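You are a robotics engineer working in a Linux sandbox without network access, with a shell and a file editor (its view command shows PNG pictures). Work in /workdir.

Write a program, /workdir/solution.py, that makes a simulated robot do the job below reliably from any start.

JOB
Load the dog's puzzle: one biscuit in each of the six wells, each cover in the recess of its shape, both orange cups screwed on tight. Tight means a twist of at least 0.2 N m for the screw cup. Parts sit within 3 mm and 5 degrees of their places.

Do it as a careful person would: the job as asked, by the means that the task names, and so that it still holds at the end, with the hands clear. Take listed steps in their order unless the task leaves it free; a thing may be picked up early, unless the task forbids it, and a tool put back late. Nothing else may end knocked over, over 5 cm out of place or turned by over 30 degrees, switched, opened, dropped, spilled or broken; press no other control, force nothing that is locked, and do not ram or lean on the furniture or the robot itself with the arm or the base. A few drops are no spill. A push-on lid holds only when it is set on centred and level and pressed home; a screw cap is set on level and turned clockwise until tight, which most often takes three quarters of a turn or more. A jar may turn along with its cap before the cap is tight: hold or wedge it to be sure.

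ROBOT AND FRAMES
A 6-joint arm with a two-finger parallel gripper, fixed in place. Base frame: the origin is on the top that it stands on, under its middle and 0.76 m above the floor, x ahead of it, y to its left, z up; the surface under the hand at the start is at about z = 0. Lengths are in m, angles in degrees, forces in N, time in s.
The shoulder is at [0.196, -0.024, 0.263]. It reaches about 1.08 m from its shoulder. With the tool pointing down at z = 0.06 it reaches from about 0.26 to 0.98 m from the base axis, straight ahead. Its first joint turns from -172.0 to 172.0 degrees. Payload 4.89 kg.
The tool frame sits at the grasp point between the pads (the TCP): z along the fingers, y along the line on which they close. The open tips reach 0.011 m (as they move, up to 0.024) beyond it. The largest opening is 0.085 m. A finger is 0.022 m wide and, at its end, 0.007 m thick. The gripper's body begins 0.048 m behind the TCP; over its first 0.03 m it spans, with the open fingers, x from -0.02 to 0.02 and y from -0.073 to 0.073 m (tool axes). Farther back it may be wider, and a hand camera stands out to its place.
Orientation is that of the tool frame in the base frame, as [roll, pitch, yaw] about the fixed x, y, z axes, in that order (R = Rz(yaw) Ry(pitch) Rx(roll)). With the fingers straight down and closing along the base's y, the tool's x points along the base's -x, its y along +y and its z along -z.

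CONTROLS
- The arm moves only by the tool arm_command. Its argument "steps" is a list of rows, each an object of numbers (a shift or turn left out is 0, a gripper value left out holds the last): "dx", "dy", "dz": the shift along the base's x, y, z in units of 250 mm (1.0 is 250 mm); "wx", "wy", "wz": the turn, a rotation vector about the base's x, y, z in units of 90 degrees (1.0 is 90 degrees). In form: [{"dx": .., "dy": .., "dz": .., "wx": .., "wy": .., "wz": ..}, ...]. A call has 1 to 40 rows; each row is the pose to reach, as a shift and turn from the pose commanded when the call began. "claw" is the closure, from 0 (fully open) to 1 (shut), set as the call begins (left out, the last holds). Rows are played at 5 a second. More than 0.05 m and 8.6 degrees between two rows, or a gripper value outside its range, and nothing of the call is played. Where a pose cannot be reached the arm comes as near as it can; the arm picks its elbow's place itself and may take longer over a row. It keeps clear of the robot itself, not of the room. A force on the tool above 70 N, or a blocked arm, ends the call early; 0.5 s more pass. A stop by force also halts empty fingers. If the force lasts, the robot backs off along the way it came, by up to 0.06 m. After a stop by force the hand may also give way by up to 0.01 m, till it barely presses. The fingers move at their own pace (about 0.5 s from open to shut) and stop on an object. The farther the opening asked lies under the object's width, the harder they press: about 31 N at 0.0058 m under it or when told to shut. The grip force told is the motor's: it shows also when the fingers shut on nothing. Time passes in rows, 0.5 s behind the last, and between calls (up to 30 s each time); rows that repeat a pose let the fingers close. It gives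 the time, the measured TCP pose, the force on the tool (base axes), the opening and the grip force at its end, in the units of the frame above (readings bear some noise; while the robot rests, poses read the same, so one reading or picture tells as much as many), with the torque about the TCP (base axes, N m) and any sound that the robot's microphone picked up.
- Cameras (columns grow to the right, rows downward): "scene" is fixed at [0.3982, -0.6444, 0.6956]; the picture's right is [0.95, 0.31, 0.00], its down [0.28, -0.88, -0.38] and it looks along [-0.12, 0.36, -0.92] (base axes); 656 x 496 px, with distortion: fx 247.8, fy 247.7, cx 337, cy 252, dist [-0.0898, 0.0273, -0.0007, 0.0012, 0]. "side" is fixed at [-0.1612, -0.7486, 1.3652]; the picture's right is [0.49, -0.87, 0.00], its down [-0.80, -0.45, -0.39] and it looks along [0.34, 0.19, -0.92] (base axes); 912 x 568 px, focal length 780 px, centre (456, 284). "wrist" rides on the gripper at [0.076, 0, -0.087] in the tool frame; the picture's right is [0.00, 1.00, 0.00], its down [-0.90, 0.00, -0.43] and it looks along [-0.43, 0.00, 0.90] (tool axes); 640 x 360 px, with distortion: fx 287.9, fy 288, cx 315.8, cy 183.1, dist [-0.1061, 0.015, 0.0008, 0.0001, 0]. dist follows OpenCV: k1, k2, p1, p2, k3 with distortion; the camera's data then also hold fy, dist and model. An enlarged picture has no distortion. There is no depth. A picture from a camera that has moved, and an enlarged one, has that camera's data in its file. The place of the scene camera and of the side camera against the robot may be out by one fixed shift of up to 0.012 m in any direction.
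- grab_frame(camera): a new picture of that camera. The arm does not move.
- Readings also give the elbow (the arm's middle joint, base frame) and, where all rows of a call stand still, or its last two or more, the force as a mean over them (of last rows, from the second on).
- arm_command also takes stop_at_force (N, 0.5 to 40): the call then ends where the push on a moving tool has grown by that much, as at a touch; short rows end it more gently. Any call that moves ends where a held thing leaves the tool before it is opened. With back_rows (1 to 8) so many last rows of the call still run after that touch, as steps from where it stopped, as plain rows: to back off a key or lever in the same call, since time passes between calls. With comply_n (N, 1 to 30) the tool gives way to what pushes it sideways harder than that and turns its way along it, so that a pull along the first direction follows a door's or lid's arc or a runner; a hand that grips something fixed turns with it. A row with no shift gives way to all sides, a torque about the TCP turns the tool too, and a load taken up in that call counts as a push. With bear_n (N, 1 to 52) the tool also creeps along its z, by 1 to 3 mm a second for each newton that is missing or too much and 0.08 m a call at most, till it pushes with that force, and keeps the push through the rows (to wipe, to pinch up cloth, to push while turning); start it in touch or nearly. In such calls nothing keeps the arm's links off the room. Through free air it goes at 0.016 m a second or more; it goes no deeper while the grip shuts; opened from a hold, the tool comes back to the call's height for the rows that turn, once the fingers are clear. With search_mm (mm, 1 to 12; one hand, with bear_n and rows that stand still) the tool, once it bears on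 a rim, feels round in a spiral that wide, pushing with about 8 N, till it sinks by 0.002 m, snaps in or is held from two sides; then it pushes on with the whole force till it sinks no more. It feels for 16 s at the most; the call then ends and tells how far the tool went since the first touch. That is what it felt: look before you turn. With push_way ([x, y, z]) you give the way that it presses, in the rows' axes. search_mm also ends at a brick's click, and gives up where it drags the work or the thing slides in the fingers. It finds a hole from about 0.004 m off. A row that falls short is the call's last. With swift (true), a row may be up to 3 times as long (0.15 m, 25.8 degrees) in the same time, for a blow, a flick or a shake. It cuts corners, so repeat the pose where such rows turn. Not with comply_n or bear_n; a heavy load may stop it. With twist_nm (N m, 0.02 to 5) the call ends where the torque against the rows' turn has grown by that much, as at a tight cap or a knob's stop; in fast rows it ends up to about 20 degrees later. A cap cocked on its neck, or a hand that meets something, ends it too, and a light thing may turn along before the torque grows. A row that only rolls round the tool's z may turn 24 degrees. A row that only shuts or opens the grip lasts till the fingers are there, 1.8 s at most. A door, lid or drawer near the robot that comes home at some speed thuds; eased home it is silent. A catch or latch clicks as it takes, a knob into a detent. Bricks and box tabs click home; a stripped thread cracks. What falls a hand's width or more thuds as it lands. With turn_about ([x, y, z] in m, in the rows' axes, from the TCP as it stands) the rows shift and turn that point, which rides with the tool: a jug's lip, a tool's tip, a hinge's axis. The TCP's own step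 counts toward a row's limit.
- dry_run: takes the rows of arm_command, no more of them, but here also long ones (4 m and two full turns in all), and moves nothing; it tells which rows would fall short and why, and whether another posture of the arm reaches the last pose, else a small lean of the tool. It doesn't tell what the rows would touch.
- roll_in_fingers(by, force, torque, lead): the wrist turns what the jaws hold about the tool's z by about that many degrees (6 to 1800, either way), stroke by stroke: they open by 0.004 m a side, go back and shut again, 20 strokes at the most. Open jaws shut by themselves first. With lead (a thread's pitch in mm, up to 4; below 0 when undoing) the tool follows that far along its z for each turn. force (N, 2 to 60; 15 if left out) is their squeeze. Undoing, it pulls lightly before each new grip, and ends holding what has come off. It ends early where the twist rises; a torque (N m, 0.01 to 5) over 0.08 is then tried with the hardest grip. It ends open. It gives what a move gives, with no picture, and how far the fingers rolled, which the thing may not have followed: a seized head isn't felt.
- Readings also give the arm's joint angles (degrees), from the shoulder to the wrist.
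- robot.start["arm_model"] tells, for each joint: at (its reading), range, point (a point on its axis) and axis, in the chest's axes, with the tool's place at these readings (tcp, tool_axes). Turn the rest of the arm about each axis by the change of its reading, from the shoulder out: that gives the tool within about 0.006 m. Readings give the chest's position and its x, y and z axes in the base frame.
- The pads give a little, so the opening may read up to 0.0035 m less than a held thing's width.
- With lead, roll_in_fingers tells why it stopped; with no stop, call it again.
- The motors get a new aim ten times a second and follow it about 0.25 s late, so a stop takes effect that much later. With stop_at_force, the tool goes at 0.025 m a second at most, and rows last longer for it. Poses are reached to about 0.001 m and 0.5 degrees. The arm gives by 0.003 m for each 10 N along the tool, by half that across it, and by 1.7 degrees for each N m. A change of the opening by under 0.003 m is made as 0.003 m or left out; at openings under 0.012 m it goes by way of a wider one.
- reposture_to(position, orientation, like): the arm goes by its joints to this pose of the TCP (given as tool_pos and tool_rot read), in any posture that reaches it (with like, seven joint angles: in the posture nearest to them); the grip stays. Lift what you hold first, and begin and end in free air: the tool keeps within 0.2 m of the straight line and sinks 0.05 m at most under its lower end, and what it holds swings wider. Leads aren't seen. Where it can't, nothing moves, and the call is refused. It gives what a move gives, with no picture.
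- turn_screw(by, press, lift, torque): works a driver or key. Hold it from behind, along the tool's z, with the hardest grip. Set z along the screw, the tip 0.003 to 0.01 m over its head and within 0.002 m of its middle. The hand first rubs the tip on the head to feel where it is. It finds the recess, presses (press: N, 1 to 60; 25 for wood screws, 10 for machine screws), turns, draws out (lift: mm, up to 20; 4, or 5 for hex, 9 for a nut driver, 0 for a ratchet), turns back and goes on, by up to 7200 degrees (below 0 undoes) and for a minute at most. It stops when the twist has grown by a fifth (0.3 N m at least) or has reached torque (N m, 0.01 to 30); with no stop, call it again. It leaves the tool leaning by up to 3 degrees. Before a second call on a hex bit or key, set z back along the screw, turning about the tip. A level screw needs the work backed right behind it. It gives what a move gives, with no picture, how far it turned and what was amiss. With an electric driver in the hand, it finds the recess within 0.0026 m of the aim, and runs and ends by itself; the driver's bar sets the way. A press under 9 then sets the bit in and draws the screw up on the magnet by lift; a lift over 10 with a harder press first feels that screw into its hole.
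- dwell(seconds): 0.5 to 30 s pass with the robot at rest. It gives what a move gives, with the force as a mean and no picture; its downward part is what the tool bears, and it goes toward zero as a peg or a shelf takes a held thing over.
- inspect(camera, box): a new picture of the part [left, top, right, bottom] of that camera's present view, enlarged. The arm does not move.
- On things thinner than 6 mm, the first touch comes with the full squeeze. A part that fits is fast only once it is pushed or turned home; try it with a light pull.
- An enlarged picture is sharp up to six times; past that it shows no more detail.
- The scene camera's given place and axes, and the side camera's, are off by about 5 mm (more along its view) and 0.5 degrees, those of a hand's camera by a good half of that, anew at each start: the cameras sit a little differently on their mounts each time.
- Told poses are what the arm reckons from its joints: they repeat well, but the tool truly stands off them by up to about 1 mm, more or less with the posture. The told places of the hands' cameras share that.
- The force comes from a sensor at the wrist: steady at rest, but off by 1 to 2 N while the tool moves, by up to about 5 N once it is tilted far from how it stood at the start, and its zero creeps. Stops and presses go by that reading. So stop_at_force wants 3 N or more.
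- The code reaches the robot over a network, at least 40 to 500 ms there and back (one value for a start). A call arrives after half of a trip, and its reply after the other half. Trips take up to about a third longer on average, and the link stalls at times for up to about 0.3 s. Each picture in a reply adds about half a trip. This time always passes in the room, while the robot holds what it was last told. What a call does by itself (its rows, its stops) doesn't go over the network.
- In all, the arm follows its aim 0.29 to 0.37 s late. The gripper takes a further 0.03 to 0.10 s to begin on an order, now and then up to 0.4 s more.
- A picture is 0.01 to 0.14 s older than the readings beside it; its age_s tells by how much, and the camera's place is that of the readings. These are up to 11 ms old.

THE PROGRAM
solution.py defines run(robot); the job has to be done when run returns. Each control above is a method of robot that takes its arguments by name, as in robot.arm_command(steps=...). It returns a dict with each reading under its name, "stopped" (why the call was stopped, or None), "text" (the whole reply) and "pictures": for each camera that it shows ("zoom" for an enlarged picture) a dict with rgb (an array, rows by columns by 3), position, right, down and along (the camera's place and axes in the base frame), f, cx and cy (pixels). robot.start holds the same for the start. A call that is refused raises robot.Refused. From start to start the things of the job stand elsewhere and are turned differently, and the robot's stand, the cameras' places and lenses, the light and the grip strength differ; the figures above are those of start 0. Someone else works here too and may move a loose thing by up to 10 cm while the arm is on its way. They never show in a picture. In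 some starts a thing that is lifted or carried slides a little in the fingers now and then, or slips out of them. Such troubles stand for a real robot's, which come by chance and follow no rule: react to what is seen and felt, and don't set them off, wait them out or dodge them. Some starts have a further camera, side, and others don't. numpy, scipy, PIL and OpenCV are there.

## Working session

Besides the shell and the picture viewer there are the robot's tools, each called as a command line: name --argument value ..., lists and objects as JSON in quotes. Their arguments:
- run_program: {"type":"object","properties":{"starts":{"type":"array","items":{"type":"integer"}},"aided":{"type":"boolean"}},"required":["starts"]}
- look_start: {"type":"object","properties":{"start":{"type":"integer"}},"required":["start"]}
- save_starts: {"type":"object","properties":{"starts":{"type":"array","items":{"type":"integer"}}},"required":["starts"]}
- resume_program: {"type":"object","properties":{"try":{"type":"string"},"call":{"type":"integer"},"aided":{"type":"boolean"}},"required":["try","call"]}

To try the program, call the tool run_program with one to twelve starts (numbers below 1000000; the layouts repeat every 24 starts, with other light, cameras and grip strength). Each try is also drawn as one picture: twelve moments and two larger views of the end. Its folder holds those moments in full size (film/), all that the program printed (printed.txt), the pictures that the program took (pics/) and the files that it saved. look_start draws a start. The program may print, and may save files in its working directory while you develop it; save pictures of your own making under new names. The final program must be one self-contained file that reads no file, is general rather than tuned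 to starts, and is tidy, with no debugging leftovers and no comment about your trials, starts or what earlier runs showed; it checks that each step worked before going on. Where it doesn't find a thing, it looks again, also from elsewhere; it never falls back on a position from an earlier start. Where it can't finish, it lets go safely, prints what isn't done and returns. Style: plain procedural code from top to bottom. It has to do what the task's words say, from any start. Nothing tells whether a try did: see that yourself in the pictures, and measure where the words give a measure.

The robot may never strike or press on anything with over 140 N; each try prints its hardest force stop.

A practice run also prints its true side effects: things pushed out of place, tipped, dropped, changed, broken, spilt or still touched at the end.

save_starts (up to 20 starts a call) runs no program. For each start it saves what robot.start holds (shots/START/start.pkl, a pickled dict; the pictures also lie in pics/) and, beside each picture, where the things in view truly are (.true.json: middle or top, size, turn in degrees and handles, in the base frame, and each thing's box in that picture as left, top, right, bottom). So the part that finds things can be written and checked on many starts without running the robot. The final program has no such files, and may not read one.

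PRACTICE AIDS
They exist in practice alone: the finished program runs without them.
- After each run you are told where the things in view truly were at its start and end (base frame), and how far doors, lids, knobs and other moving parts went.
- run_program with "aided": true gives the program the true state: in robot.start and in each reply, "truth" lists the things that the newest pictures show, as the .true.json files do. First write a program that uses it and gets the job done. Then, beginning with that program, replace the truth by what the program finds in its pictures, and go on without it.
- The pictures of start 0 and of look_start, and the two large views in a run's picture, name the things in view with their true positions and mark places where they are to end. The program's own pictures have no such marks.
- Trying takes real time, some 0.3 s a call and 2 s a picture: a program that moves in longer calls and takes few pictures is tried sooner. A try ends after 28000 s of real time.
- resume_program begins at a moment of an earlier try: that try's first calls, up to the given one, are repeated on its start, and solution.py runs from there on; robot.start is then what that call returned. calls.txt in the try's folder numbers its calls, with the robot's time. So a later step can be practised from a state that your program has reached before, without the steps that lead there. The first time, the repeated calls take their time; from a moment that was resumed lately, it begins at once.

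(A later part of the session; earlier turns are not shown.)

```bash
cd /workdir && cat src/e_find.py src/f_grasp.py
```

```text
# ---------------------------------------------------------------- finding the parts

# The range of hue angles of each kind, which glare hardly changes, and the log colour of the puzzle's wood.
HUES = {"square": (-25, 25), "pentagon": (115, 178), "round": (73, 105), "hexagon": (-165, -105),
        "cup": (33, 72), "biscuit": (50, 76)}
WOOD = np.array([0.17, 0.07, -0.16])
TOPS = {"biscuit": BISCUIT_TOP, "cup": CUP_TOP, **dict.fromkeys(COVERS, COVER_TOP)}


def colours_at(view, points):
    return sample(view.image, project(view, points)[None])[0]


def looks_like(kind, pose, view):
    """Whether the top of a part at this pose has the hue of its kind."""
    spots = circle(0.004, 12)[0] * (3.5, 1) if kind == "biscuit" else circle(0.021, 12)[0]
    colours = colours_at(view, apply(pose, np.c_[spots, np.full(12, TOPS[kind])]))
    red, green, blue = np.median(colours, axis=0) - W.white
    hue = np.degrees(np.arctan2(green - blue, red - green))
    return HUES[kind][0] < hue < HUES[kind][1] and np.hypot(green - blue, red - green) > 0.25


def on_puzzle(points):
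    return gap_to(placed(W.puzzle, puzzle_solids())[0], points * [1, 1, 0]) < 0


def ground_under(point):
    """The height of what a thing at this point would lie on."""
    if on_puzzle(point):
        return PUZZLE_TOP
    boards = [placed(pose, [prop_solid(name)])[0] for name, pose in W.props.items()]
    return BOARD_TOP if any(gap_to(board, point * [1, 1, 0]) < 0 for board in boards) else 0.0


def screens_for(part=None):
    """What can stand between the camera and a thing."""
    screens = STAND + card_solids()
    for other in W.parts:
        if other is not part and other.score > 0.35:
            screens += placed(W.tool @ W.grip if other is W.held else other.pose, part_solids(other.kind))
    return screens


def likely_spots(kind, view, centre, half):
    """Points near the centre where a patch of the kind's colour stands out, the plainest first."""
    step = 0.002
    span = np.arange(-half, half, step)
    grid = np.dstack([*np.meshgrid(span + centre[0], span + centre[1]), np.zeros((len(span), len(span)))])
    wooden = on_puzzle(grid)
    grid[..., 2] = TOPS[kind] + np.where(wooden, PUZZLE_TOP, 0.8 * BOARD_TOP)
    pixels = project(view, grid)
    size = (0.005 if kind == "biscuit" else 0.016) / step
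    colours = sample(view.image, pixels)
    patches = cv2.GaussianBlur(colours, (0, 0), size) - cv2.GaussianBlur(colours, (0, 0), 2.5 * size)
    # A biscuit is lighter than the table, but against the puzzle's wood it is only more orange.
    relief = np.where(wooden, patches @ TINTS["cup" if kind == "biscuit" else kind], patches @ TINTS[kind])
    peaks = (relief == cv2.dilate(relief, np.ones((17, 17)))) & (relief > 0.04) & in_picture(view, pixels, 8)
    spots = grid[peaks][np.argsort(-relief[peaks])]
    return spots[~hidden(spots, view.camera[:3, 3], view.hand + STAND + card_solids(), 0.002)]


def tilts_of(pose, kind):
    """The pose, and others with the top in the same place but leaning."""
    top, angles = shift(z=TOPS[kind]), (15, 30, 42) if kind == "biscuit" else (8, 16)
    leans = [(0, 0)] + [angle * way for angle in angles for way in circle(1, 8)[0]]
    return np.array([pose @ top @ shift(*offset) @ turn(*lean) @ inverse(top) for lean in leans
                     for offset in product((-0.003, 0, 0.003), repeat=2)])


def parts_in(view, kind, centre, half):
    """The parts of this kind that the view shows near the centre, each with its score."""
    found, eye, screens = [], view.camera[:3, 3], STAND + card_solids()
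    count, least = (24, 0.3) if kind == "biscuit" else (5, 0.42)
    for spot in likely_spots(kind, view, centre, half)[:count]:
        ground = ground_under(spot)
        spot = spot + (eye - spot) * (ground + TOPS[kind] - spot[2]) / (eye - spot)[2]
        poses = pose_grid(shift(spot[0], spot[1], ground), 0.009, 0.003, range(0, 180, 12))
        pose, score = search(kind, [view], poses, 0.003, 0.0015, screens=screens)
        if score > least / 3:
            pose, score = search(kind, [view], tilts_of(pose, kind), 0.0025, 0.0008, TILTED, screens)
        if score > least and looks_like(kind, pose, view):
            found.append(SimpleNamespace(kind=kind, pose=pose, score=score, well=None, misses=[]))
    return found


def note_parts(view, centre, half):
    """Brings the list of loose parts up to date with what the view shows near the centre."""
    def apart(a, b):
        return np.linalg.norm(a.pose[:2, 3] - b.pose[:2, 3])

    def in_sight(part):
        spot = apply(part.pose, [[0, 0, TOPS[part.kind]]])
        return (abs(spot[0, :2] - centre[:2]).max() < half - 0.02 and in_picture(view, project(view, spot), 25)[0]
                and not hidden(spot, view.camera[:3, 3], view.hand + STAND + card_solids(), 0.01)[0])

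    def same_place(a, b):
        if b.well and a.kind != b.kind:
            return False
        return apart(a, b) < (0.018 if a.kind == b.kind == "biscuit" and not b.well else 0.034)

    wanted = [kind for kind in TOPS if sum(part.kind == kind for part in W.parts if part.well) < COUNTS.get(kind, 1)]
    fresh = [part for kind in wanted for part in parts_in(view, kind, centre, half)]
    known, W.parts = loose(), [part for part in W.parts if part.well or part is W.held]
    for part in sorted(fresh, key=lambda part: -part.score) + [part for part in known if not in_sight(part)]:
        if not any(same_place(part, other) for other in W.parts):
            part.misses = next((old.misses for old in known if old.kind == part.kind and apart(old, part) < 0.01), [])
            W.parts.append(part)


def loose(kind=None):
    """The loose parts, or those of one kind, the surest and least troublesome first."""
    parts = [part for part in W.parts if kind in (None, part.kind) and not part.well and part is not W.held]
    return sorted(parts, key=lambda part: 0.2 * len(part.misses) - part.score)


def note_props(view, centre):
    """Looks for the boards and the plate near the centre of a wide view."""
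    screens = screens_for() + placed(W.puzzle, puzzle_solids())
    for names, half, yaws in ((list(BOARD_SIZES), 0.17, range(0, 180, 6)), (["plate"], 0.45, [0])):
        poses = pose_grid(shift(*centre[:2]), half, 0.015, yaws)
        fits = [(*search(name, [view], poses, 0.01, 0.002, screens=screens), name) for name in names]
        pose, score, name = max(fits, key=lambda fit: fit[1])
        if score > max(0.2 if name == "plate" else 0.15, W.prop_scores.get(name, 0)):
            W.props[name], W.prop_scores[name] = refine(name, [view], pose, 0.004, screens=screens)[0], score


def survey(point, span, props=False):
    """Looks down on a point of the table and notes what lies round it."""
    if not look_at(point, span):
        return False
    view = snap()
    if props:
        note_props(view, point)
    note_parts(view, point, 0.8 * span)
    return True


def lookouts():
    """Points round the puzzle to look for parts at; first those to either side of it, as seen from the card."""
    frame = shift(*W.puzzle[:2, 3])
    frame[:3, :3] = (W.puzzle if W.card is None else W.card)[:3, :3]
    spots = [(0.33, 0), (-0.33, 0), (0, 0), (0.3, -0.2), (-0.3, -0.2), (0.45, 0.1), (-0.45, 0.1), (0, -0.28),
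             (0.3, 0.25), (-0.3, 0.25), (0.55, -0.15), (-0.55, -0.15)]
    return [apply(frame, [*spot, 0]) for spot in spots]


def measure_part(part, views):
    """Fits a part's whole pose to close views; tells whether they show it there."""
    kind, screens = part.kind, screens_for(part)
    poses = np.concatenate([tilts_of(levelled(part.pose), kind), [part.pose]])
    pose, score = search(kind, views, poses, 0.0025, 0.0004, FREE, screens)
    pose, share = refine(kind, views, pose, 0.001, FREE, screens)
    # From above a small tilt hardly shows, so a part is taken to lie flat where it can and where that fits as well.
    ground, flat = ground_under(pose[:3, 3]), levelled(pose)
    flat[2, 3] = ground
    flat, flat_score = search(kind, views, pose_grid(flat, 0.008, 0.002, (-6, 0, 6)), 0.002, 0.0004, FLAT, screens)
    flat, flat_share = refine(kind, views, flat, 0.001, FLAT, screens)
    underside = apply(flat, 1.05 * EDGES[kind][::2, :3])
    if flat_share > share - 0.04 and max(map(ground_under, underside)) <= ground:
        pose, score, share = flat, max(score, flat_score), flat_share
    if score < (0.18 if kind == "biscuit" else 0.4) or share < 0.6 or pose[2, 3] < ground - 0.021:
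        return False
    part.pose = pose
    return True


# ---------------------------------------------------------------- finding the puzzle and the card

def well_pose(name, height):
    return W.puzzle @ shift(*WELLS[name], height)


def set_puzzle(pose):
    """Notes the puzzle's place; what is already in it has moved with it."""
    for part in W.parts:
        if part.well:
            part.pose = pose @ inverse(W.puzzle) @ part.pose
    W.puzzle = pose


def look_around(swing, reach):
    """Four pictures from high up, the hand turned by a quarter between them."""
    posture = posture_of(W.tool)
    follow(sweep(posture, np.r_[posture[:2], max(posture[2], 0.33), posture[3:]]))
    views = []
    for spin in np.array([135, 45, -45, -135]) * (1 if posture[5] > 0 else -1):
        follow(sweep(posture_of(W.tool), np.array([swing, np.clip(reach, 0.35, 0.7), 0.40, 0, 0, spin])))
        views.append(snap())
    return views


def spot_puzzle(views, centre, half, calibrate=False):
    """Searches the views for the puzzle; tells whether they show it."""
    poses = pose_grid(shift(*centre[:2]), half, 0.02, range(0, 180, 10))
    rough, _ = search("puzzle sketch", views, poses, 0.012, 0.004)
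    screens = STAND + card_solids()
    pose, _ = max((search("puzzle", views, np.array([rough @ turn(z=yaw)]), 0.008, 0.002, screens=screens)
                   for yaw in (0, 180)), key=lambda fit: fit[1])
    pose, share = refine("puzzle", views, pose, 0.006, screens=screens, calibrate=calibrate)
    if share > 0.55:
        set_puzzle(pose)
    return share > 0.55


def paper_view(view):
    """The view with 1 where it shows the colour of paper and 0 where it does not."""
    red, green, blue = np.moveaxis(view.image - W.white, 2, 0)
    paper = np.exp(-((red - green) ** 2 + (green - blue) ** 2) / 0.09) * np.clip((green + 1.4) / 0.6, 0, 1)
    return SimpleNamespace(**{**vars(view), "image": np.dstack([paper] * 3).astype(np.float32)})


def paper_shares(poses, views):
    """For each pose of the card: how much of it the views show, and in the colour of paper."""
    skin = np.array([[x, share * y, share * z] for x in np.linspace(-0.19, 0.19, 7) for share in (0.15, 0.4, 0.65, 0.9)
                     for y, z in ((CARD_LEAN, CARD_TOP), (CARD_FOOT, 0))])
    points, total, count = skin @ poses[:, :3, :3].transpose(0, 2, 1) + poses[:, None, :3, 3], 0, 0
    for view in views:
        pixels = project(view, points)
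        seen = in_picture(view, pixels)
        total, count = total + (sample(view.image, pixels)[..., 0] * seen).sum(axis=1), count + seen.sum(axis=1)
    return total / np.maximum(count, 0.55 * len(skin) * len(views))


def spot_card(views, poses):
    """Searches the views for the card near these poses; tells whether they show it."""
    views = [paper_view(view) for view in views]
    poses = poses[paper_shares(poses, views) > 0.45]
    if not len(poses):
        return False
    pose, score = search("card", views, poses, 0.015, 0.002)
    seen = score > 0.24 and paper_shares(pose[None], views)[0] > 0.55
    if seen:
        W.card = refine("card", views, pose, 0.004)[0]
    return seen


def note_white(views):
    """Takes the camera's colour cast from the puzzle's bare wood."""
    bare = apply(W.puzzle, [[x, y, PUZZLE_TOP] for x in (-0.044, 0.044) for y in (-0.08, -0.01, 0, 0.01, 0.08)])
    wood = [colours_at(view, bare)[in_picture(view, project(view, bare)) & ~hidden(bare, view.camera[:3, 3], view.hand)]
            for view in views]
    W.white = np.median(np.vstack(wood), axis=0) - WOOD


def find_scene():
    """Finds the puzzle, and the card that faces it, before the arm swings far."""
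    swing, reach = posture_of(W.tool)[:2]
    for blind_swing in (20, -40, 70, -100, 0):
        views = look_around(swing, reach)
        if not spot_puzzle(views, W.tool[:3, 3], 0.6, calibrate=True) and W.puzzle is None:
            swing = np.clip(swing + blind_swing, -105, 105)
            continue
        note_white(views)
        poses = pose_grid(W.puzzle, 0.4, 0.025, range(0, 360, 6))
        towards = np.einsum("nij,ni->nj", poses[:, :3, :3], W.puzzle[:3, 3] - poses[:, :3, 3])
        if spot_card(views, poses[(towards[:, 1] < -0.08) & (abs(towards[:, 0]) < 0.28)]):
            return
        swing, reach = (np.array([swing, reach]) + posture_of(W.puzzle @ POINTING_DOWN)[:2]) / 2
    if W.puzzle is None:
        raise Missing("the puzzle was not found")


def calibrate_camera():
    """Measures how the hand camera sits on its mount, from near and far views of the puzzle."""
    for _ in range(3):
        views, before, facing = [], W.mount_error, unit(W.tool[:3, 0] * [1, 1, 0])
        for span, yaw in ((0.33, 0), (0.16, 0), (0.16, 120), (0.16, 240)):
            if look_at(apply(W.puzzle, [0, 0, PUZZLE_TOP]), span, facing=apply(turn(z=yaw), facing), strictness=0.2):
                views.append(snap())
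        pose, _ = refine("puzzle", views, W.puzzle, 0.006, screens=screens_for(), calibrate=True)
        pose, share = refine("puzzle", views, pose, 0.002, screens=screens_for(), calibrate=True)
        if share > 0.85:
            set_puzzle(pose)
            note_white(views)
            return
        W.mount_error = before
        find_puzzle_again()


def find_puzzle_again():
    for slant in ((0, 0, -1), (0.4, 0, -1), (0, 0.4, -1), (-0.3, -0.3, -1)):
        if look_at(W.puzzle[:3, 3], 0.38, slant) and spot_puzzle([snap()], W.puzzle[:3, 3], 0.24):
            return
    raise Failed("the puzzle was lost from sight")


def check_puzzle():
    """Measures the puzzle anew from close by; tells whether the picture shows it about where it was."""
    view, screens = snap(), screens_for()
    pose, share = refine("puzzle", [view], W.puzzle, 0.005, screens=screens)
    pose, share = refine("puzzle", [view], pose, 0.002, RAISED, screens)
    seen = share > 0.65 and abs(pose[2, 3]) < 0.004
    if seen:
        set_puzzle(pose)
    return seen


def look_into(well):
    """Brings the hand camera straight over a well, following the puzzle if that has moved."""
    for _ in range(3):
        before = W.puzzle
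        if look_at(well_pose(well, WELL_FLOOR)[:3, 3], 0.17, strictness=2.0) and check_puzzle():
            if distance(before, W.puzzle) < 0.004:
                return
        else:
            find_puzzle_again()
    raise Failed("the well could not be looked into")


# ---------------------------------------------------------------- taking a part

# For each way to hold a thing: its width, the opening to come down with, the height of the tips on it, and how far
# under its width the fingers are told to shut. A biscuit keeps a dent from a firm grip.
Hold = namedtuple("Hold", "width opening height bite")
BY_ENDS, BY_WAIST = Hold(0.0403, 0.053, 0.005, 0.002), Hold(0.020, 0.032, 0.005, 0.0038)
BY_KNOB, BY_RIM = Hold(0.018, 0.036, 0.013, 0.006), Hold(2 * CUP_RADIUS, 0.076, 0.007, 0.006)
BY_NECK = Hold(2 * NECK_RADIUS, 0.07, PUZZLE_TOP + 0.0075, 0.006)
STAND_OFF = 0.04


def grasp_pose(pose, hold, yaw, lean, height):
    """The tool on a part: closing across `yaw`, leaning about the closing line, its lowest corner at this height."""
    dip = HALF_FINGER * np.sin(np.radians(lean))
    tips = pose @ turn(z=yaw) @ shift(-dip, 0, height + abs(dip)) @ turn(y=lean) @ POINTING_DOWN
    return tips @ shift(z=-tip_reach(hold.width))


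def grasps_for(part):
    """Ways to take the part with a clear hand, as (hold, tool pose), the best first."""
    if part.kind == "biscuit":
        # The waist is second best: a finger can wedge between the lobes.
        ways = [(BY_ENDS, yaw, lean, 0.4 * abs(lean)) for yaw in (90, 270) for lean in range(-80, 81, 8)]
        ways += [(BY_WAIST, yaw, lean, 45 + abs(lean)) for yaw in (0, 180) for lean in range(-48, 49, 8)]
    else:
        ways = [(BY_RIM if part.kind == "cup" else BY_KNOB, yaw, lean, 1.5 * abs(lean))
                for yaw in range(0, 360, 15) for lean in range(-42, 43, 6)]
    solids, choices = obstacles(part), []
    for hold, yaw, lean, cost in ways:
        lowest = hold.height - (0.003 if part.kind == "biscuit" and abs(lean) > 10 else 0)
        opened, clear = hand_spheres(hold.opening), []
        for height in np.arange(lowest, hold.height + 0.0035, 0.0015):
            pose = grasp_pose(part.pose, hold, yaw, lean, height)
            if (clearance(pose, np.vstack([opened, hand_spheres(hold.width)]), solids) > 0.0005
                    and clearance(pose @ shift(z=-STAND_OFF), opened, solids) > 0.002):
                sides = clearance(shift(z=0.002) @ pose, hand_spheres(hold.opening + 0.005), solids)
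                clear.append((4000 * (height - lowest) + 6000 * max(0.0, 0.003 - sides), pose))
                if sides > 0.003:
                    break
        if clear:
            cramped, pose = min(clear, key=lambda choice: choice[0])
            # A hand that leans is to have its camera on the upper side.
            cost += cramped + 0.3 * (180 - tilt_of(pose)) + 25 * max(0.0, -pose[2, 0]) + 0.04 * wrist_turn(pose)
            cost += sum(60 / (1 + (angle_between(pose, miss) / 15) ** 2) for miss in part.misses)
            choices.append((cost, hold, pose))
    return [choice[1:] for choice in sorted(choices, key=lambda choice: choice[0])]


def approach(part):
    """Brings the open hand in front of the best grasp that the arm can reach."""
    refused = []
    for hold, pose in grasps_for(part):
        if len(refused) < 40 and all(angle_between(pose, other) > 10 for other in refused):
            if travel(pose @ shift(z=-STAND_OFF), hold.opening, then=[pose]):
                return hold, pose
            refused.append(pose)
    part.misses.append(W.tool)
    raise Failed(f"there is no clear way to take the {part.kind}")


def draw_back():
    follow(line(W.tool, W.tool @ shift(z=-STAND_OFF), 0.015))


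def close_look(part):
    return snap_close(apply(part.pose, [0, 0, 0.01]), 0.036 if part.kind == "biscuit" else 0.05)


def locate(kind):
    """Finds a loose part of this kind and leaves the hand camera close over it; gives it and the view."""
    places, doubtful = [(place, span) for span in (0.36, 0.25) for place in lookouts()], []
    while True:
        parts = [part for part in loose(kind) if sum(distance(part.pose, pose) < 0.02 for pose in doubtful) < 2]
        if W.fell_at is not None:
            place, W.fell_at = W.fell_at, None
            survey(place, 0.28)
        elif parts and len(doubtful) < 20:
            expected = parts[0]
            doubtful.append(expected.pose)
            if survey(expected.pose[:3, 3], 0.2):
                part = next((part for part in loose(kind) if distance(part.pose, expected.pose) < 0.03), expected)
                forget(part)
                view = close_look(part)
                if measure_part(part, [view]):
                    W.parts.append(part)
                    return part, view
        elif places:
            survey(*places.pop(0))
        else:
            raise Missing(f"no loose {kind} was found")


def squeeze(hold):
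    """Shuts the fingers on something of about the hold's width or a little less; tells whether they hold it."""
    for narrower in np.arange(0, 0.007, 0.6 * hold.bite):
        set_opening(hold.width - hold.bite - narrower)
        if W.reply["grasp_force"] > 3000 * (hold.bite - 0.001):
            return W.opening < hold.width + 0.0035
        # The gripper makes no small changes, so the next try begins from a wider opening.
        set_opening(W.opening + 0.004)
    return False


def take(kind):
    """Takes a loose part of this kind and lifts it."""
    part, view = locate(kind)
    views, place = [view], part.pose[:3, 3]
    if tilt_of(part.pose) > 1 and look_at(place, 0.2, 0.7 * unit(place * [1, 1, 0]) - [0, 0, 1]):
        views.append(close_look(part))
        measure_part(part, views)
    approach(part)
    if not measure_part(part, views + [close_look(part)]):
        raise Failed(f"the {kind} is no longer where it was")
    hold, pose = approach(part)
    part.misses.append(pose)
    if feel_to(pose):
        if distance(W.tool, pose) > 0.003:
            draw_back()
            raise Failed(f"the fingers met something beside the {kind}")
        rise(0.001)
    if not squeeze(hold):
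        set_opening(hold.opening)
        draw_back()
        raise Failed(f"the fingers missed the {kind}")
    W.held, W.hold, W.grip = part, hold, inverse(W.tool) @ part.pose
    lifted = shift(z=0.012) @ W.tool
    follow([lifted] + line(lifted, shift(z=0.005) @ pose @ shift(z=-STAND_OFF), 0.015))


def check_grip():
    """Measures how the part sits in the fingers, where it may have slid or turned."""
    kind = W.held.kind
    view = snap_close(apply(W.tool @ W.grip, [0, 0, 0.01]), 0.03 if kind == "biscuit" else 0.04)
    view.camera, view.hand = inverse(W.tool) @ view.camera, hand_solids(W.opening)
    fits = [refine(kind, [view], W.grip, 0.0015)]
    for free, spread, doubt in ((ROCKING, 0.003, 0.06), (SLIDING, 0.002, 0.12), (SLIDING, 0.004, 0.12),
                                (SLIDING, 0.007, 0.12)):
        slid, _ = search(kind, [view], np.array([W.grip]), spread, 0.0004, free)
        slid, share = refine(kind, [view], slid, 0.001, free)
        fits.append((slid, share - doubt))
    grip, share = max(fits, key=lambda fit: fit[1])
    if share > 0.35:
        W.grip = grip


def release():
    """Lets go of the held part where it is and draws the hand back."""
    W.held.pose, W.held = W.tool @ W.grip, None
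    set_opening(W.hold.opening)
    draw_back()


def tidy_hand():
    """Puts what the hand holds back where it lay, or else down where it is, and draws the hand up."""
    if W.held is not None:
        travel(shift(z=0.025) @ W.held.pose @ inverse(W.grip))
        feel_to(shift(z=-0.003 - (W.tool @ W.grip)[2, 3]) @ W.tool, 4.0)
        release()
    elif W.reply["grasp_force"] > 3:
        set_opening(W.opening + 0.015)
    if W.tool[2, 3] < 0.09:
        rise(0.09 - W.tool[2, 3])


def reach_over(well, height, opening, closing=np.zeros(3)):
    """Brings the upright hand over a well; gives the pose that has its tips at this height there.

    With `closing`, the fingers are to close along that direction.
    """
    tips = [well_pose(well, height) @ turn(z=yaw) @ POINTING_DOWN for yaw in range(0, 360, 15)]
    for pose in sorted(tips, key=lambda pose: wrist_turn(pose) - 1000 * abs(pose[:3, 1] @ closing)):
        pose = pose @ shift(z=-tip_reach(opening))
        if travel(shift(z=CARRY_HEIGHT + 0.006 - height) @ pose, opening, then=[pose]):
            return pose
    raise Failed(f"there is no clear way to the {well} well")
```

```bash
cd /workdir && cat src/g_card.py src/h_job.py src/z_debug.py; cat build.sh
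```

```text
# ---------------------------------------------------------------- making room to work

# Nearer to the first joint than this, the arm is folded too tight to feel its way.
NEAREST = 0.32


def outlines_on_table():
    """Points round the boards and the parts that lie on the table."""
    things = [(part.pose, part.kind) for part in loose() if part.score > 0.45 and not on_puzzle(part.pose[:3, 3])]
    things += [(pose, name) for name, pose in W.props.items() if name != "plate"]
    return np.vstack([apply(pose, EDGES[name][:, :3]) for pose, name in things] + [W.arm.axis])


def shoulder_gap(card):
    """The least room between the card and the shoulder while the arm works round the puzzle."""
    middle = np.degrees(np.arctan2(W.puzzle[1, 3] - W.arm.axis[1], W.puzzle[0, 3] - W.arm.axis[0]))
    upper = np.vstack([arm_spheres(pose_of([swing, 0.5, 0.1, 0, 0, 0]))[0]
                       for swing in np.arange(max(-110, middle - 80), middle + 45, 3)])
    return (gap_to(placed(card, [card_solid()])[0], upper[:, :3]) - upper[:, 3]).min()


def look_at_card():
    """Measures the card anew; it may have stayed behind on its slide, or turned."""
    middle = apply(W.card, [0, CARD_LEAN / 2, CARD_TOP / 2])
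    poses = np.array([W.card @ shift(along, back) @ turn(z=yaw) for along, back, yaw
                      in product(np.linspace(-0.14, 0.14, 29), np.linspace(-0.02, 0.02, 5), range(-12, 13, 3))])
    views = [snap() for aside in (-0.25, 0.25)
             if look_at(middle, 0.42, W.card[:3, :3] @ [aside, 0.4, -1], facing=-W.card[:3, 1], strictness=0.7)]
    return bool(views) and spot_card(views, poses)


def slide_card(goal):
    """Pinches the middle of the card's top edge and slides the card to the goal."""
    for _ in range(3):
        if not look_at_card():
            continue
        if distance(W.card, goal) < 0.008:
            return
        card, way = W.card, goal[:3, 3] - W.card[:3, 3]
        for yaw in (0, 180):
            pinch = card @ CARD_FACE @ shift(0, SHEET - 0.002, -0.0015) @ turn(x=-90) @ turn(z=yaw) @ POINTING_DOWN
            if travel(pinch @ shift(z=-0.045), 0.035, then=[pinch, shift(*way) @ pinch]):
                if not feel_to(pinch, 3.0):
                    set_opening(0.0)
                    feel_to(shift(*way) @ W.tool, 10.0)
                    W.card = shift(*(W.tool - pinch)[:2, 3]) @ card
                    set_opening(0.035)
                follow(line(W.tool, W.tool @ shift(z=-0.06), 0.015))
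                break
    if not look_at_card() or distance(W.card, goal) > 0.02:
        print("The card could not be slid to its place.")


def make_room():
    """Where the shoulder would sweep through the card, slides the card aside; it goes back at the end."""
    if W.card is None or shoulder_gap(W.card) > 0.002:
        return
    survey(max(lookouts()[:2], key=np.linalg.norm), 0.36, props=True)
    look_at_card()
    away = np.sign((W.card[:3, 3] - W.arm.axis) @ W.card[:3, 0])
    things = np.vstack([outlines_on_table(), apply(W.puzzle, EDGES["puzzle sketch"][:, :3])])
    for back in (0.004, 0.012, 0.022):
        goals = [W.card @ shift(away * along, back) for along in np.arange(0.01, 0.135, 0.005)]
        goal = next((goal for goal in goals if shoulder_gap(goal) > 0.012), goals[-1])
        if gap_to(placed(goal, [card_solid()])[0], things).min() > 0.008:
            break
    W.card_home = W.card
    slide_card(goal)


def put_card_back():
    if W.card_home is not None:
        slide_card(W.card_home)


def range_of(well, puzzle):
    return np.linalg.norm((apply(puzzle, [*WELLS[well], 0]) - W.arm.axis)[:2])


def puzzle_can_slide(goal):
    """Whether the puzzle's way to the goal is clear, with room left for the hand beside the card."""
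    things, rim = outlines_on_table(), EDGES["puzzle sketch"][:, :3] * [1, 1, 0]
    least = min(0.008, gap_to(placed(W.puzzle, puzzle_solids())[0], things).min() - 0.001)
    return all(gap_to(placed(pose, puzzle_solids())[0], things).min() > least
               and all(gap_to(solid, apply(pose, rim)).min() > 0.02 for solid in STAND + card_solids())
               for pose in line(W.puzzle, goal, 0.02))


def slide_puzzle(goal):
    """Slides the puzzle to the goal by the neck that is farther from the robot."""
    neck = max(NECKS, key=lambda neck: range_of(neck, W.puzzle))
    look_into(neck)
    pose = reach_over(neck, BY_NECK.height, BY_NECK.opening, unit((goal - W.puzzle)[:3, 3]))
    if not feel_to(pose) and squeeze(BY_NECK):
        grip = inverse(W.tool) @ W.puzzle
        feel_to(shift(z=W.puzzle[2, 3] - goal[2, 3]) @ goal @ inverse(grip), 25.0)
        set_puzzle(W.tool @ grip)
    set_opening(BY_NECK.opening)
    draw_back()
    look_into(neck)


def bring_in_reach(well):
    """If this well is too near the robot, slides the puzzle out as little as will do for all wells."""
    if range_of(well, W.puzzle) > NEAREST - 0.005:
        return
    goals = sorted(pose_grid(W.puzzle, 0.13, 0.01, range(-20, 21, 5)),
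                   key=lambda goal: distance(goal, W.puzzle) + 0.001 * angle_between(goal, W.puzzle))
    for goal in goals:
        if min(range_of(name, goal) for name in WELLS) > NEAREST and puzzle_can_slide(goal):
            if W.puzzle_home is None:
                W.puzzle_home = W.puzzle
            slide_puzzle(goal)
            return


def put_puzzle_back():
    home, W.puzzle_home = W.puzzle_home, None
    if home is not None and puzzle_can_slide(home):
        slide_puzzle(home)


# ---------------------------------------------------------------- loading the puzzle

TIGHT_TWIST = 0.32


def line_up(goals_now):
    """Carries the held part over its place and measures both again till they agree.

    goals_now gives the tool poses that would put the part in its place; the chosen one is returned.
    """
    def over(goal):
        return shift(z=CARRY_HEIGHT + 0.001 - (goal @ W.grip)[2, 3]) @ goal

    def awkwardness(goal):
        return 180 - tilt_of(goal) + 2 * tilt_of(goal @ W.grip) + 0.1 * wrist_turn(goal)

    just_found = False
    for _ in range(5):
        spheres, solids = hand_spheres(W.hold.opening), obstacles()
        for goal in sorted(goals_now(), key=awkwardness):
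            if clearance(shift(z=0.008) @ goal, spheres, solids) > 0 and travel(over(goal), then=[goal]):
                break
        else:
            raise Failed(f"there is no clear way to bring the {W.held.kind} to its place")
        check_grip()
        if not check_puzzle() and not just_found:
            find_puzzle_again()
            just_found = True
            continue
        for better in goals_now():
            if distance(better, goal) < 0.006 and angle_between(better, goal) < 5:
                follow(line(W.tool, shift(z=0.014) @ better, 0.008, 2.0))
                return better
    raise Failed(f"the {W.held.kind} could not be lined up with its place")


def lower_into(goals_now, slack):
    """Lowers the held part till it is within `slack` of the depth of its place, feeling for the hole if need be."""
    for _ in range(4):
        goal = line_up(goals_now)
        feel_to(goal, 4.0)
        if W.tool[2, 3] - goal[2, 3] > slack:
            note(W.robot.arm_command(steps=[{}] * 3, bear_n=8, search_mm=4, push_way=[0, 0, -1]))
        if W.tool[2, 3] - goal[2, 3] < slack:
            return
        rise(0.02)
    raise Failed(f"the {W.held.kind} would not go into its place")


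def top_over(well, height):
    """Touches what sits on a well with the shut fingers; gives how far its top is over this height."""
    pose = reach_over(well, height, 0.0)
    feel_to(shift(z=-0.006) @ pose, 3.0)
    top = W.tool[2, 3] - pose[2, 3]
    rise(0.025)
    return top


def holds_biscuit(well):
    """Looks straight into a well, and notes the biscuit if one lies in it.

    The floor of an empty well shows only soft shadows; a biscuit has small dark dots and sharp edges.
    """
    def near_well():
        return [part for part in loose("biscuit") if np.linalg.norm((part.pose - floor)[:2, 3]) < 0.03]

    look_into(well)
    floor = well_pose(well, WELL_FLOOR)
    view = snap_close(floor[:3, 3], 0.034)
    x, y = np.meshgrid(*[np.linspace(-0.02, 0.02, 161)] * 2)
    grey = sample(view.image, project(view, apply(floor, np.dstack([x, y, np.full_like(x, BISCUIT_TOP)])))).mean(axis=2)
    dots = cv2.GaussianBlur(grey, (0, 0), 4) - cv2.GaussianBlur(grey, (0, 0), 2)
    if dots[np.hypot(x, y) < 0.013].max() < 0.088:
        return False
    pose, _ = search("sunk biscuit", [view], pose_grid(floor, 0.004, 0.001, range(0, 180, 4)), 0.0012, 0.0005)
    if refine("sunk biscuit", [view], pose, 0.001)[1] < 0.6:
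        survey(floor[:3, 3], 0.2)
        if any(measure_part(part, [close_look(part)]) for part in near_well()):
            return False
    for part in near_well():
        forget(part)
    W.parts.append(SimpleNamespace(kind="biscuit", pose=pose, score=1.0, well=well, misses=[]))
    return True


def load_biscuit(well):
    def goals_now():
        """The biscuit over the middle of the well, and the finger tips just over what they are too wide for."""
        rim = NECK_TOP if well in NECKS else LEDGE if W.hold is BY_WAIST else PUZZLE_TOP
        middle, tip = apply(W.grip, [0, 0, BISCUIT_TOP / 2]), tip_reach(W.opening)
        goals = []
        for yaw, lean in product(range(0, 360, 30), range(-64, 65, 8)):
            pose = turn(z=yaw) @ turn(y=lean) @ POINTING_DOWN @ shift(*-middle)
            lowest = apply(pose, [[x, 0, tip] for x in (-HALF_FINGER, HALF_FINGER)])[:, 2].min()
            goals.append(well_pose(well, rim + 0.001 - lowest) @ pose)
        return [goal for goal in goals if tilt_of(goal @ W.grip) < 36]

    if W.dropped and holds_biscuit(well):
        return
    take("biscuit")
    lower_into(goals_now, 0.0025)
    dropped, W.dropped = W.dropped, True
    let_fall()
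    set_opening(W.hold.opening)
    draw_back()
    if not holds_biscuit(well):
        raise Failed("the biscuit does not lie in its well")
    W.dropped, W.fell_at = dropped, None


def fit_cover(kind):
    def goals_now():
        sides = COVERS[kind][0] or 12
        return [well_pose(kind, LEDGE - 0.002) @ turn(z=360 * side / sides) @ inverse(W.grip) for side in range(sides)]

    take(kind)
    cover = W.held
    lower_into(goals_now, 0.005)
    release()
    if not -0.003 < top_over(kind, LEDGE + KNOB_TOP) < 0.0018:
        raise Failed("the cover does not sit down in its recess")
    cover.well = kind


def twist_tight():
    """Turns the cup in small steps, bearing on it to hold the puzzle, till the wrist reads a tight twist."""
    twist = 0.0
    set_opening(0.0)
    if abs(W.opening - BY_RIM.width) < 0.004:
        note(W.robot.arm_command(steps=[{}] * 3, bear_n=10))
        slack = W.reply["moment"][2]
        for _ in range(16):
            note(W.robot.arm_command(steps=[{"wz": -3 / 90}] * 3, bear_n=10))
            twist = W.reply["moment"][2] - slack
            if twist > TIGHT_TWIST or W.reply["stopped"]:
                break
    set_opening(BY_RIM.opening)
    draw_back()
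    return twist > TIGHT_TWIST


def roll_cup(neck, cup, degrees):
    """Rolls the cup on its neck till the twist rises or, turned the other way, till it comes off."""
    if feel_to(reach_over(neck, cup.pose[2, 3] - W.puzzle[2, 3] + BY_RIM.height + 0.002, BY_RIM.opening)):
        draw_back()
        raise Failed("the fingers met something beside the cup")
    limit = {"torque": 0.08} if degrees > 0 else {}
    note(W.robot.roll_in_fingers(by=degrees, force=25, lead=CUP_PITCH_MM * int(np.sign(degrees)), **limit))


def screw_cup(neck):
    def goals_now():
        return [well_pose(neck, NECK_TOP - 0.008) @ turn(z=yaw) @ inverse(W.grip) for yaw in range(0, 360, 30)]

    cup = next((part for part in W.parts if part.kind == "cup" and part.well == neck), None)
    if cup is None:
        take("cup")
        cup = W.held
        lower_into(goals_now, 0.005)
        cup.well = neck
        release()
    else:
        look_into(neck)
    roll_cup(neck, cup, 720)
    cup.pose = well_pose(neck, CUP_HOME)
    tight = twist_tight()
    check_puzzle()
    top = top_over(neck, CUP_HOME + CUP_TOP)
    if tight and abs(top) < 0.0018:
        return
    cup.pose = well_pose(neck, CUP_HOME + top)
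    if tight or top > 0.0065:
        roll_cup(neck, cup, -720)
        set_opening(BY_RIM.opening)
    if tight or not -0.004 < top < 0.0065:
        cup.well = None
    raise Failed("the cup is not screwed down tight")


def screw_last_cup(neck):
    """The puzzle is slid by this neck, so it goes back to its own place before the neck is capped."""
    put_puzzle_back()
    screw_cup(neck)


def attempt(step, well, tries=7):
    """Does one step of the job, beginning it anew after a mishap; tells whether it worked."""
    for _ in range(tries):
        try:
            tidy_hand()
            bring_in_reach(well)
            step(well)
            return True
        except (Failed, W.robot.Refused) as trouble:
            print(f"At the {well} well: {trouble}.")
            if isinstance(trouble, Missing):
                break
    return False


def load_puzzle(undone):
    """Does the steps in the order that the card gives, striking each from `undone` once it is checked."""
    find_scene()
    make_room()
    calibrate_camera()
    for place in lookouts()[:2]:
        survey(place, 0.36, props=True)
    # The wells farthest from the biscuits come first, so that no biscuit is carried over a full well.
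    source = np.median([part.pose[:3, 3] for part in loose("biscuit")[:6]] or [W.arm.axis], axis=0)
    wells = sorted(WELLS, key=lambda well: -np.linalg.norm(well_pose(well, 0)[:3, 3] - source))
    for well in wells + wells:
        if ("biscuit", well) in undone and attempt(load_biscuit, well):
            undone.remove(("biscuit", well))
    for well in COVERS:
        if ("biscuit", well) not in undone and attempt(fit_cover, well):
            undone.remove(("cover", well))
    inner, outer = sorted(NECKS, key=lambda neck: range_of(neck, W.puzzle))
    for well, step in ((inner, screw_cup), (outer, screw_last_cup)):
        if ("biscuit", well) not in undone and attempt(step, well):
            undone.remove(("cup", well))


def run(robot):
    vars(W).update(robot=robot, arm=arm_measures(robot.start), random=np.random.default_rng(0), mountings=[],
                   mount_error=np.eye(4), puzzle=None, puzzle_home=None, card=None, card_home=None, props={},
                   prop_scores={}, parts=[], held=None, fell_at=None, dropped=False)
    note(robot.start)
    W.lens = make_view(robot.start["pictures"]["wrist"])
    undone = [(thing, well) for well in WELLS for thing in ("biscuit", "cup" if well in NECKS else "cover")]
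    for step in (lambda: load_puzzle(undone), tidy_hand, put_card_back, lambda: rise(0.06)):
        try:
            step()
        except (Failed, robot.Refused) as trouble:
            print(f"Stopped: {trouble}.")
    for thing, well in undone:
        print(f"Not done: the {thing} of the {well} well.")
    if not undone:
        print("The puzzle is loaded.")


# ---- development harness (not part of the final program)
import pickle as _pk, time as _time
np.set_printoptions(precision=1, suppress=True, linewidth=220)
_log = open("log.txt", "w"); _depth = [0]; _dump = []; _truth = {}
def _f(x):
    if isinstance(x, np.ndarray) and x.shape == (4, 4):
        return f"<{x[0,3]*1e3:.1f} {x[1,3]*1e3:.1f} {x[2,3]*1e3:.1f} y{np.degrees(np.arctan2(x[1,0],x[0,0])):.1f} t{min(tilt_of(x),180-tilt_of(x)):.1f}>"
    if isinstance(x, np.ndarray): return str(x * 1e3) if x.size < 7 else f"arr{x.shape}"
    if isinstance(x, (float, np.floating)): return f"{x:.4g}"
    if isinstance(x, SimpleNamespace): return f"{x.kind}{_f(x.pose)}s{x.score:.2f}" if hasattr(x, "kind") else f"v{getattr(x,'n','')}"
    if isinstance(x, Hold): return {BY_ENDS: "ends", BY_WAIST: "waist", BY_KNOB: "knob"}.get(x, "cup")
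    if isinstance(x, (tuple, list)): return "(" + ",".join(map(_f, x[:8])) + ")"
    return "fn" if callable(x) else str(x)
def _w(*a): print(" " * _depth[0], *a, file=_log, flush=True)
def _wrap(name, quiet_in=(), short=None, silent=False):
    g = globals()[name]
    def f(*a, **k):
        mute = silent or any(n in _stack for n in quiet_in)
        if not mute and short is None: _w(f"[{W.reply.get('t',0) if hasattr(W,'reply') else 0:.0f}s #{_calls[0]}]", name, *map(_f, a))
        _stack.append(name); _depth[0] += 1
        try: r = g(*a, **k)
        except Failed as e:
            if not mute and not getattr(e, "told", 0): _w("FAILED", name, e); e.told = 1
            raise
        finally: _stack.pop(); _depth[0] -= 1
        if not mute and short is not None: _w(name, short(a, r))
        elif not mute and r is not None: _w(" ->", name, _f(r))
        return r
    globals()[name] = f
_stack = []; _calls = [0]
def _true_held():
    if not _truth.get("t") or W.held is None: return ""
    c = apply(W.tool @ W.grip, [0, 0, {"biscuit": .006, "cup": .0115}.get(W.held.kind, .0155)])
    t = min(_truth["t"], key=lambda t: np.linalg.norm(np.array(t["centre"]) - c))
    return f"TRUE {t['name']} d{(np.array(t['centre']) - c) * 1e3} tilt {t.get('tilt')} yaw {t.get('yaw')} est {_f(W.tool @ W.grip)}"
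for _n in "find_scene make_room slide_card calibrate_camera survey load_biscuit fit_cover screw_cup take line_up find_puzzle_again twist_tight slide_puzzle".split(): _wrap(_n)
for _n in "parts_in note_props check_puzzle".split(): _wrap(_n, silent=True)
_wrap("search", ("parts_in", "note_props", "check_grip"), lambda a, r: f"{a[0]} {_f(a[1])} {_f(r)}")
_wrap("refine", ("parts_in",), lambda a, r: f"{a[0]} {_f(r)}")
_wrap("note_parts", (), lambda a, r: " ".join(f"{p.kind[:3]}({p.pose[0,3]*1e3:.0f},{p.pose[1,3]*1e3:.0f} {p.score:.2f})" for p in W.parts if not p.well))
_wrap("approach", (), lambda a, r: f"{_f(r)} {posture_of(r[1])}")
_wrap("look_at", (), lambda a, r: f"{r} {posture_of(W.tool)}")
_wrap("holds_biscuit", (), lambda a, r: f"{a[0]} {r}")
_wrap("measure_part", (), lambda a, r: f"{r}")
_wrap("top_over", (), lambda a, r: f"{a[0]} {r*1e3:.1f}")
_wrap("feel_to", (), lambda a, r: f"{r} goal {_f(a[0])} at {_f(W.tool)} F {W.reply['wrist_force']}")
_wrap("check_grip", (), lambda a, r: f"grip {_f(W.grip)} {W.opening} {_true_held()}")
_wrap("set_opening", (), lambda a, r: f"{a[0]:.4f} -> {W.opening} {W.reply['grasp_force']}N")
_mv = make_view
def make_view(picture):
    v = _mv(picture); v.n = _calls[0]
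    _dump.append(dict(n=v.n, stack=list(_stack), pic={k: x for k, x in picture.items() if k != "rgb"}, tool=W.tool, opening=W.opening,
                      he=W.mount_error, puzzle=W.puzzle, card=W.card, props=dict(W.props), grip=W.grip.copy() if W.held else None, white=getattr(W, "white", None),
                      held=W.held.kind if W.held else None, parts=[(p.kind, p.pose, p.score, p.well) for p in W.parts], truth=_truth.get("t")))
    return v
_SKIP = ("t:", "tool_rot", "joint", "elbow", "chest", "wrist_force", "picture")
class _Robot:
    def __init__(s, r): s.r = r; s.start = r.start; s.Refused = r.Refused
    def __getattr__(s, n):
        def f(**k):
            _calls[0] += 1
            if W.reply.get("t", 0) > 1500: raise RuntimeError("dev time cap")
            try: r = getattr(s.r, n)(**k)
            except s.Refused as e: _w("REFUSED", n, e); raise
            if r.get("truth"): _truth["t"] = r["truth"]
            tx = " ".join(l for l in r["text"].split("\n") if not l.startswith(_SKIP))
            if n == "roll_in_fingers" or "search_mm" in k: _w("!!", f"#{_calls[0]}", n, tx[:700])
            elif "bear_n" in k: _w("bear", r["tool_pos"], r["tool_rot"][2], r["moment"], r.get("mean force"), r["stopped"] or "")
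            elif (r.get("stopped") and "as was asked" not in r["stopped"]) or "out of reach" in tx or "sound" in tx or "thud" in tx or "heard" in tx:
                _w("!!", f"#{_calls[0]}", n, tx[:400])
            if n == "dry_run" and "would fall short" in r["text"]: _w("dry:", r["text"][:130].replace("\n", " "))
            return r
        return f
_run = run
def run(robot):
    t0, c0 = _time.time(), _time.process_time()
    try: _run(_Robot(robot))
    finally:
        _w("END", f"robot {W.reply.get('t')} real {_time.time() - t0:.0f} cpu {_time.process_time() - c0:.0f} calls {_calls[0]} pics {len(_dump)}")
        _pk.dump(_dump, open("dump.pkl", "wb"))
#!/bin/sh
# ./build.sh [final]
cd /workdir; cat src/[a-y]_*.py > solution.py
[ "$1" = final ] || cat src/z_debug.py >> solution.py
python -m pyflakes solution.py 2>/dev/null; python -m py_compile solution.py
```

```bash
cd /workdir && ./build.sh
```

```text
(no output)
```

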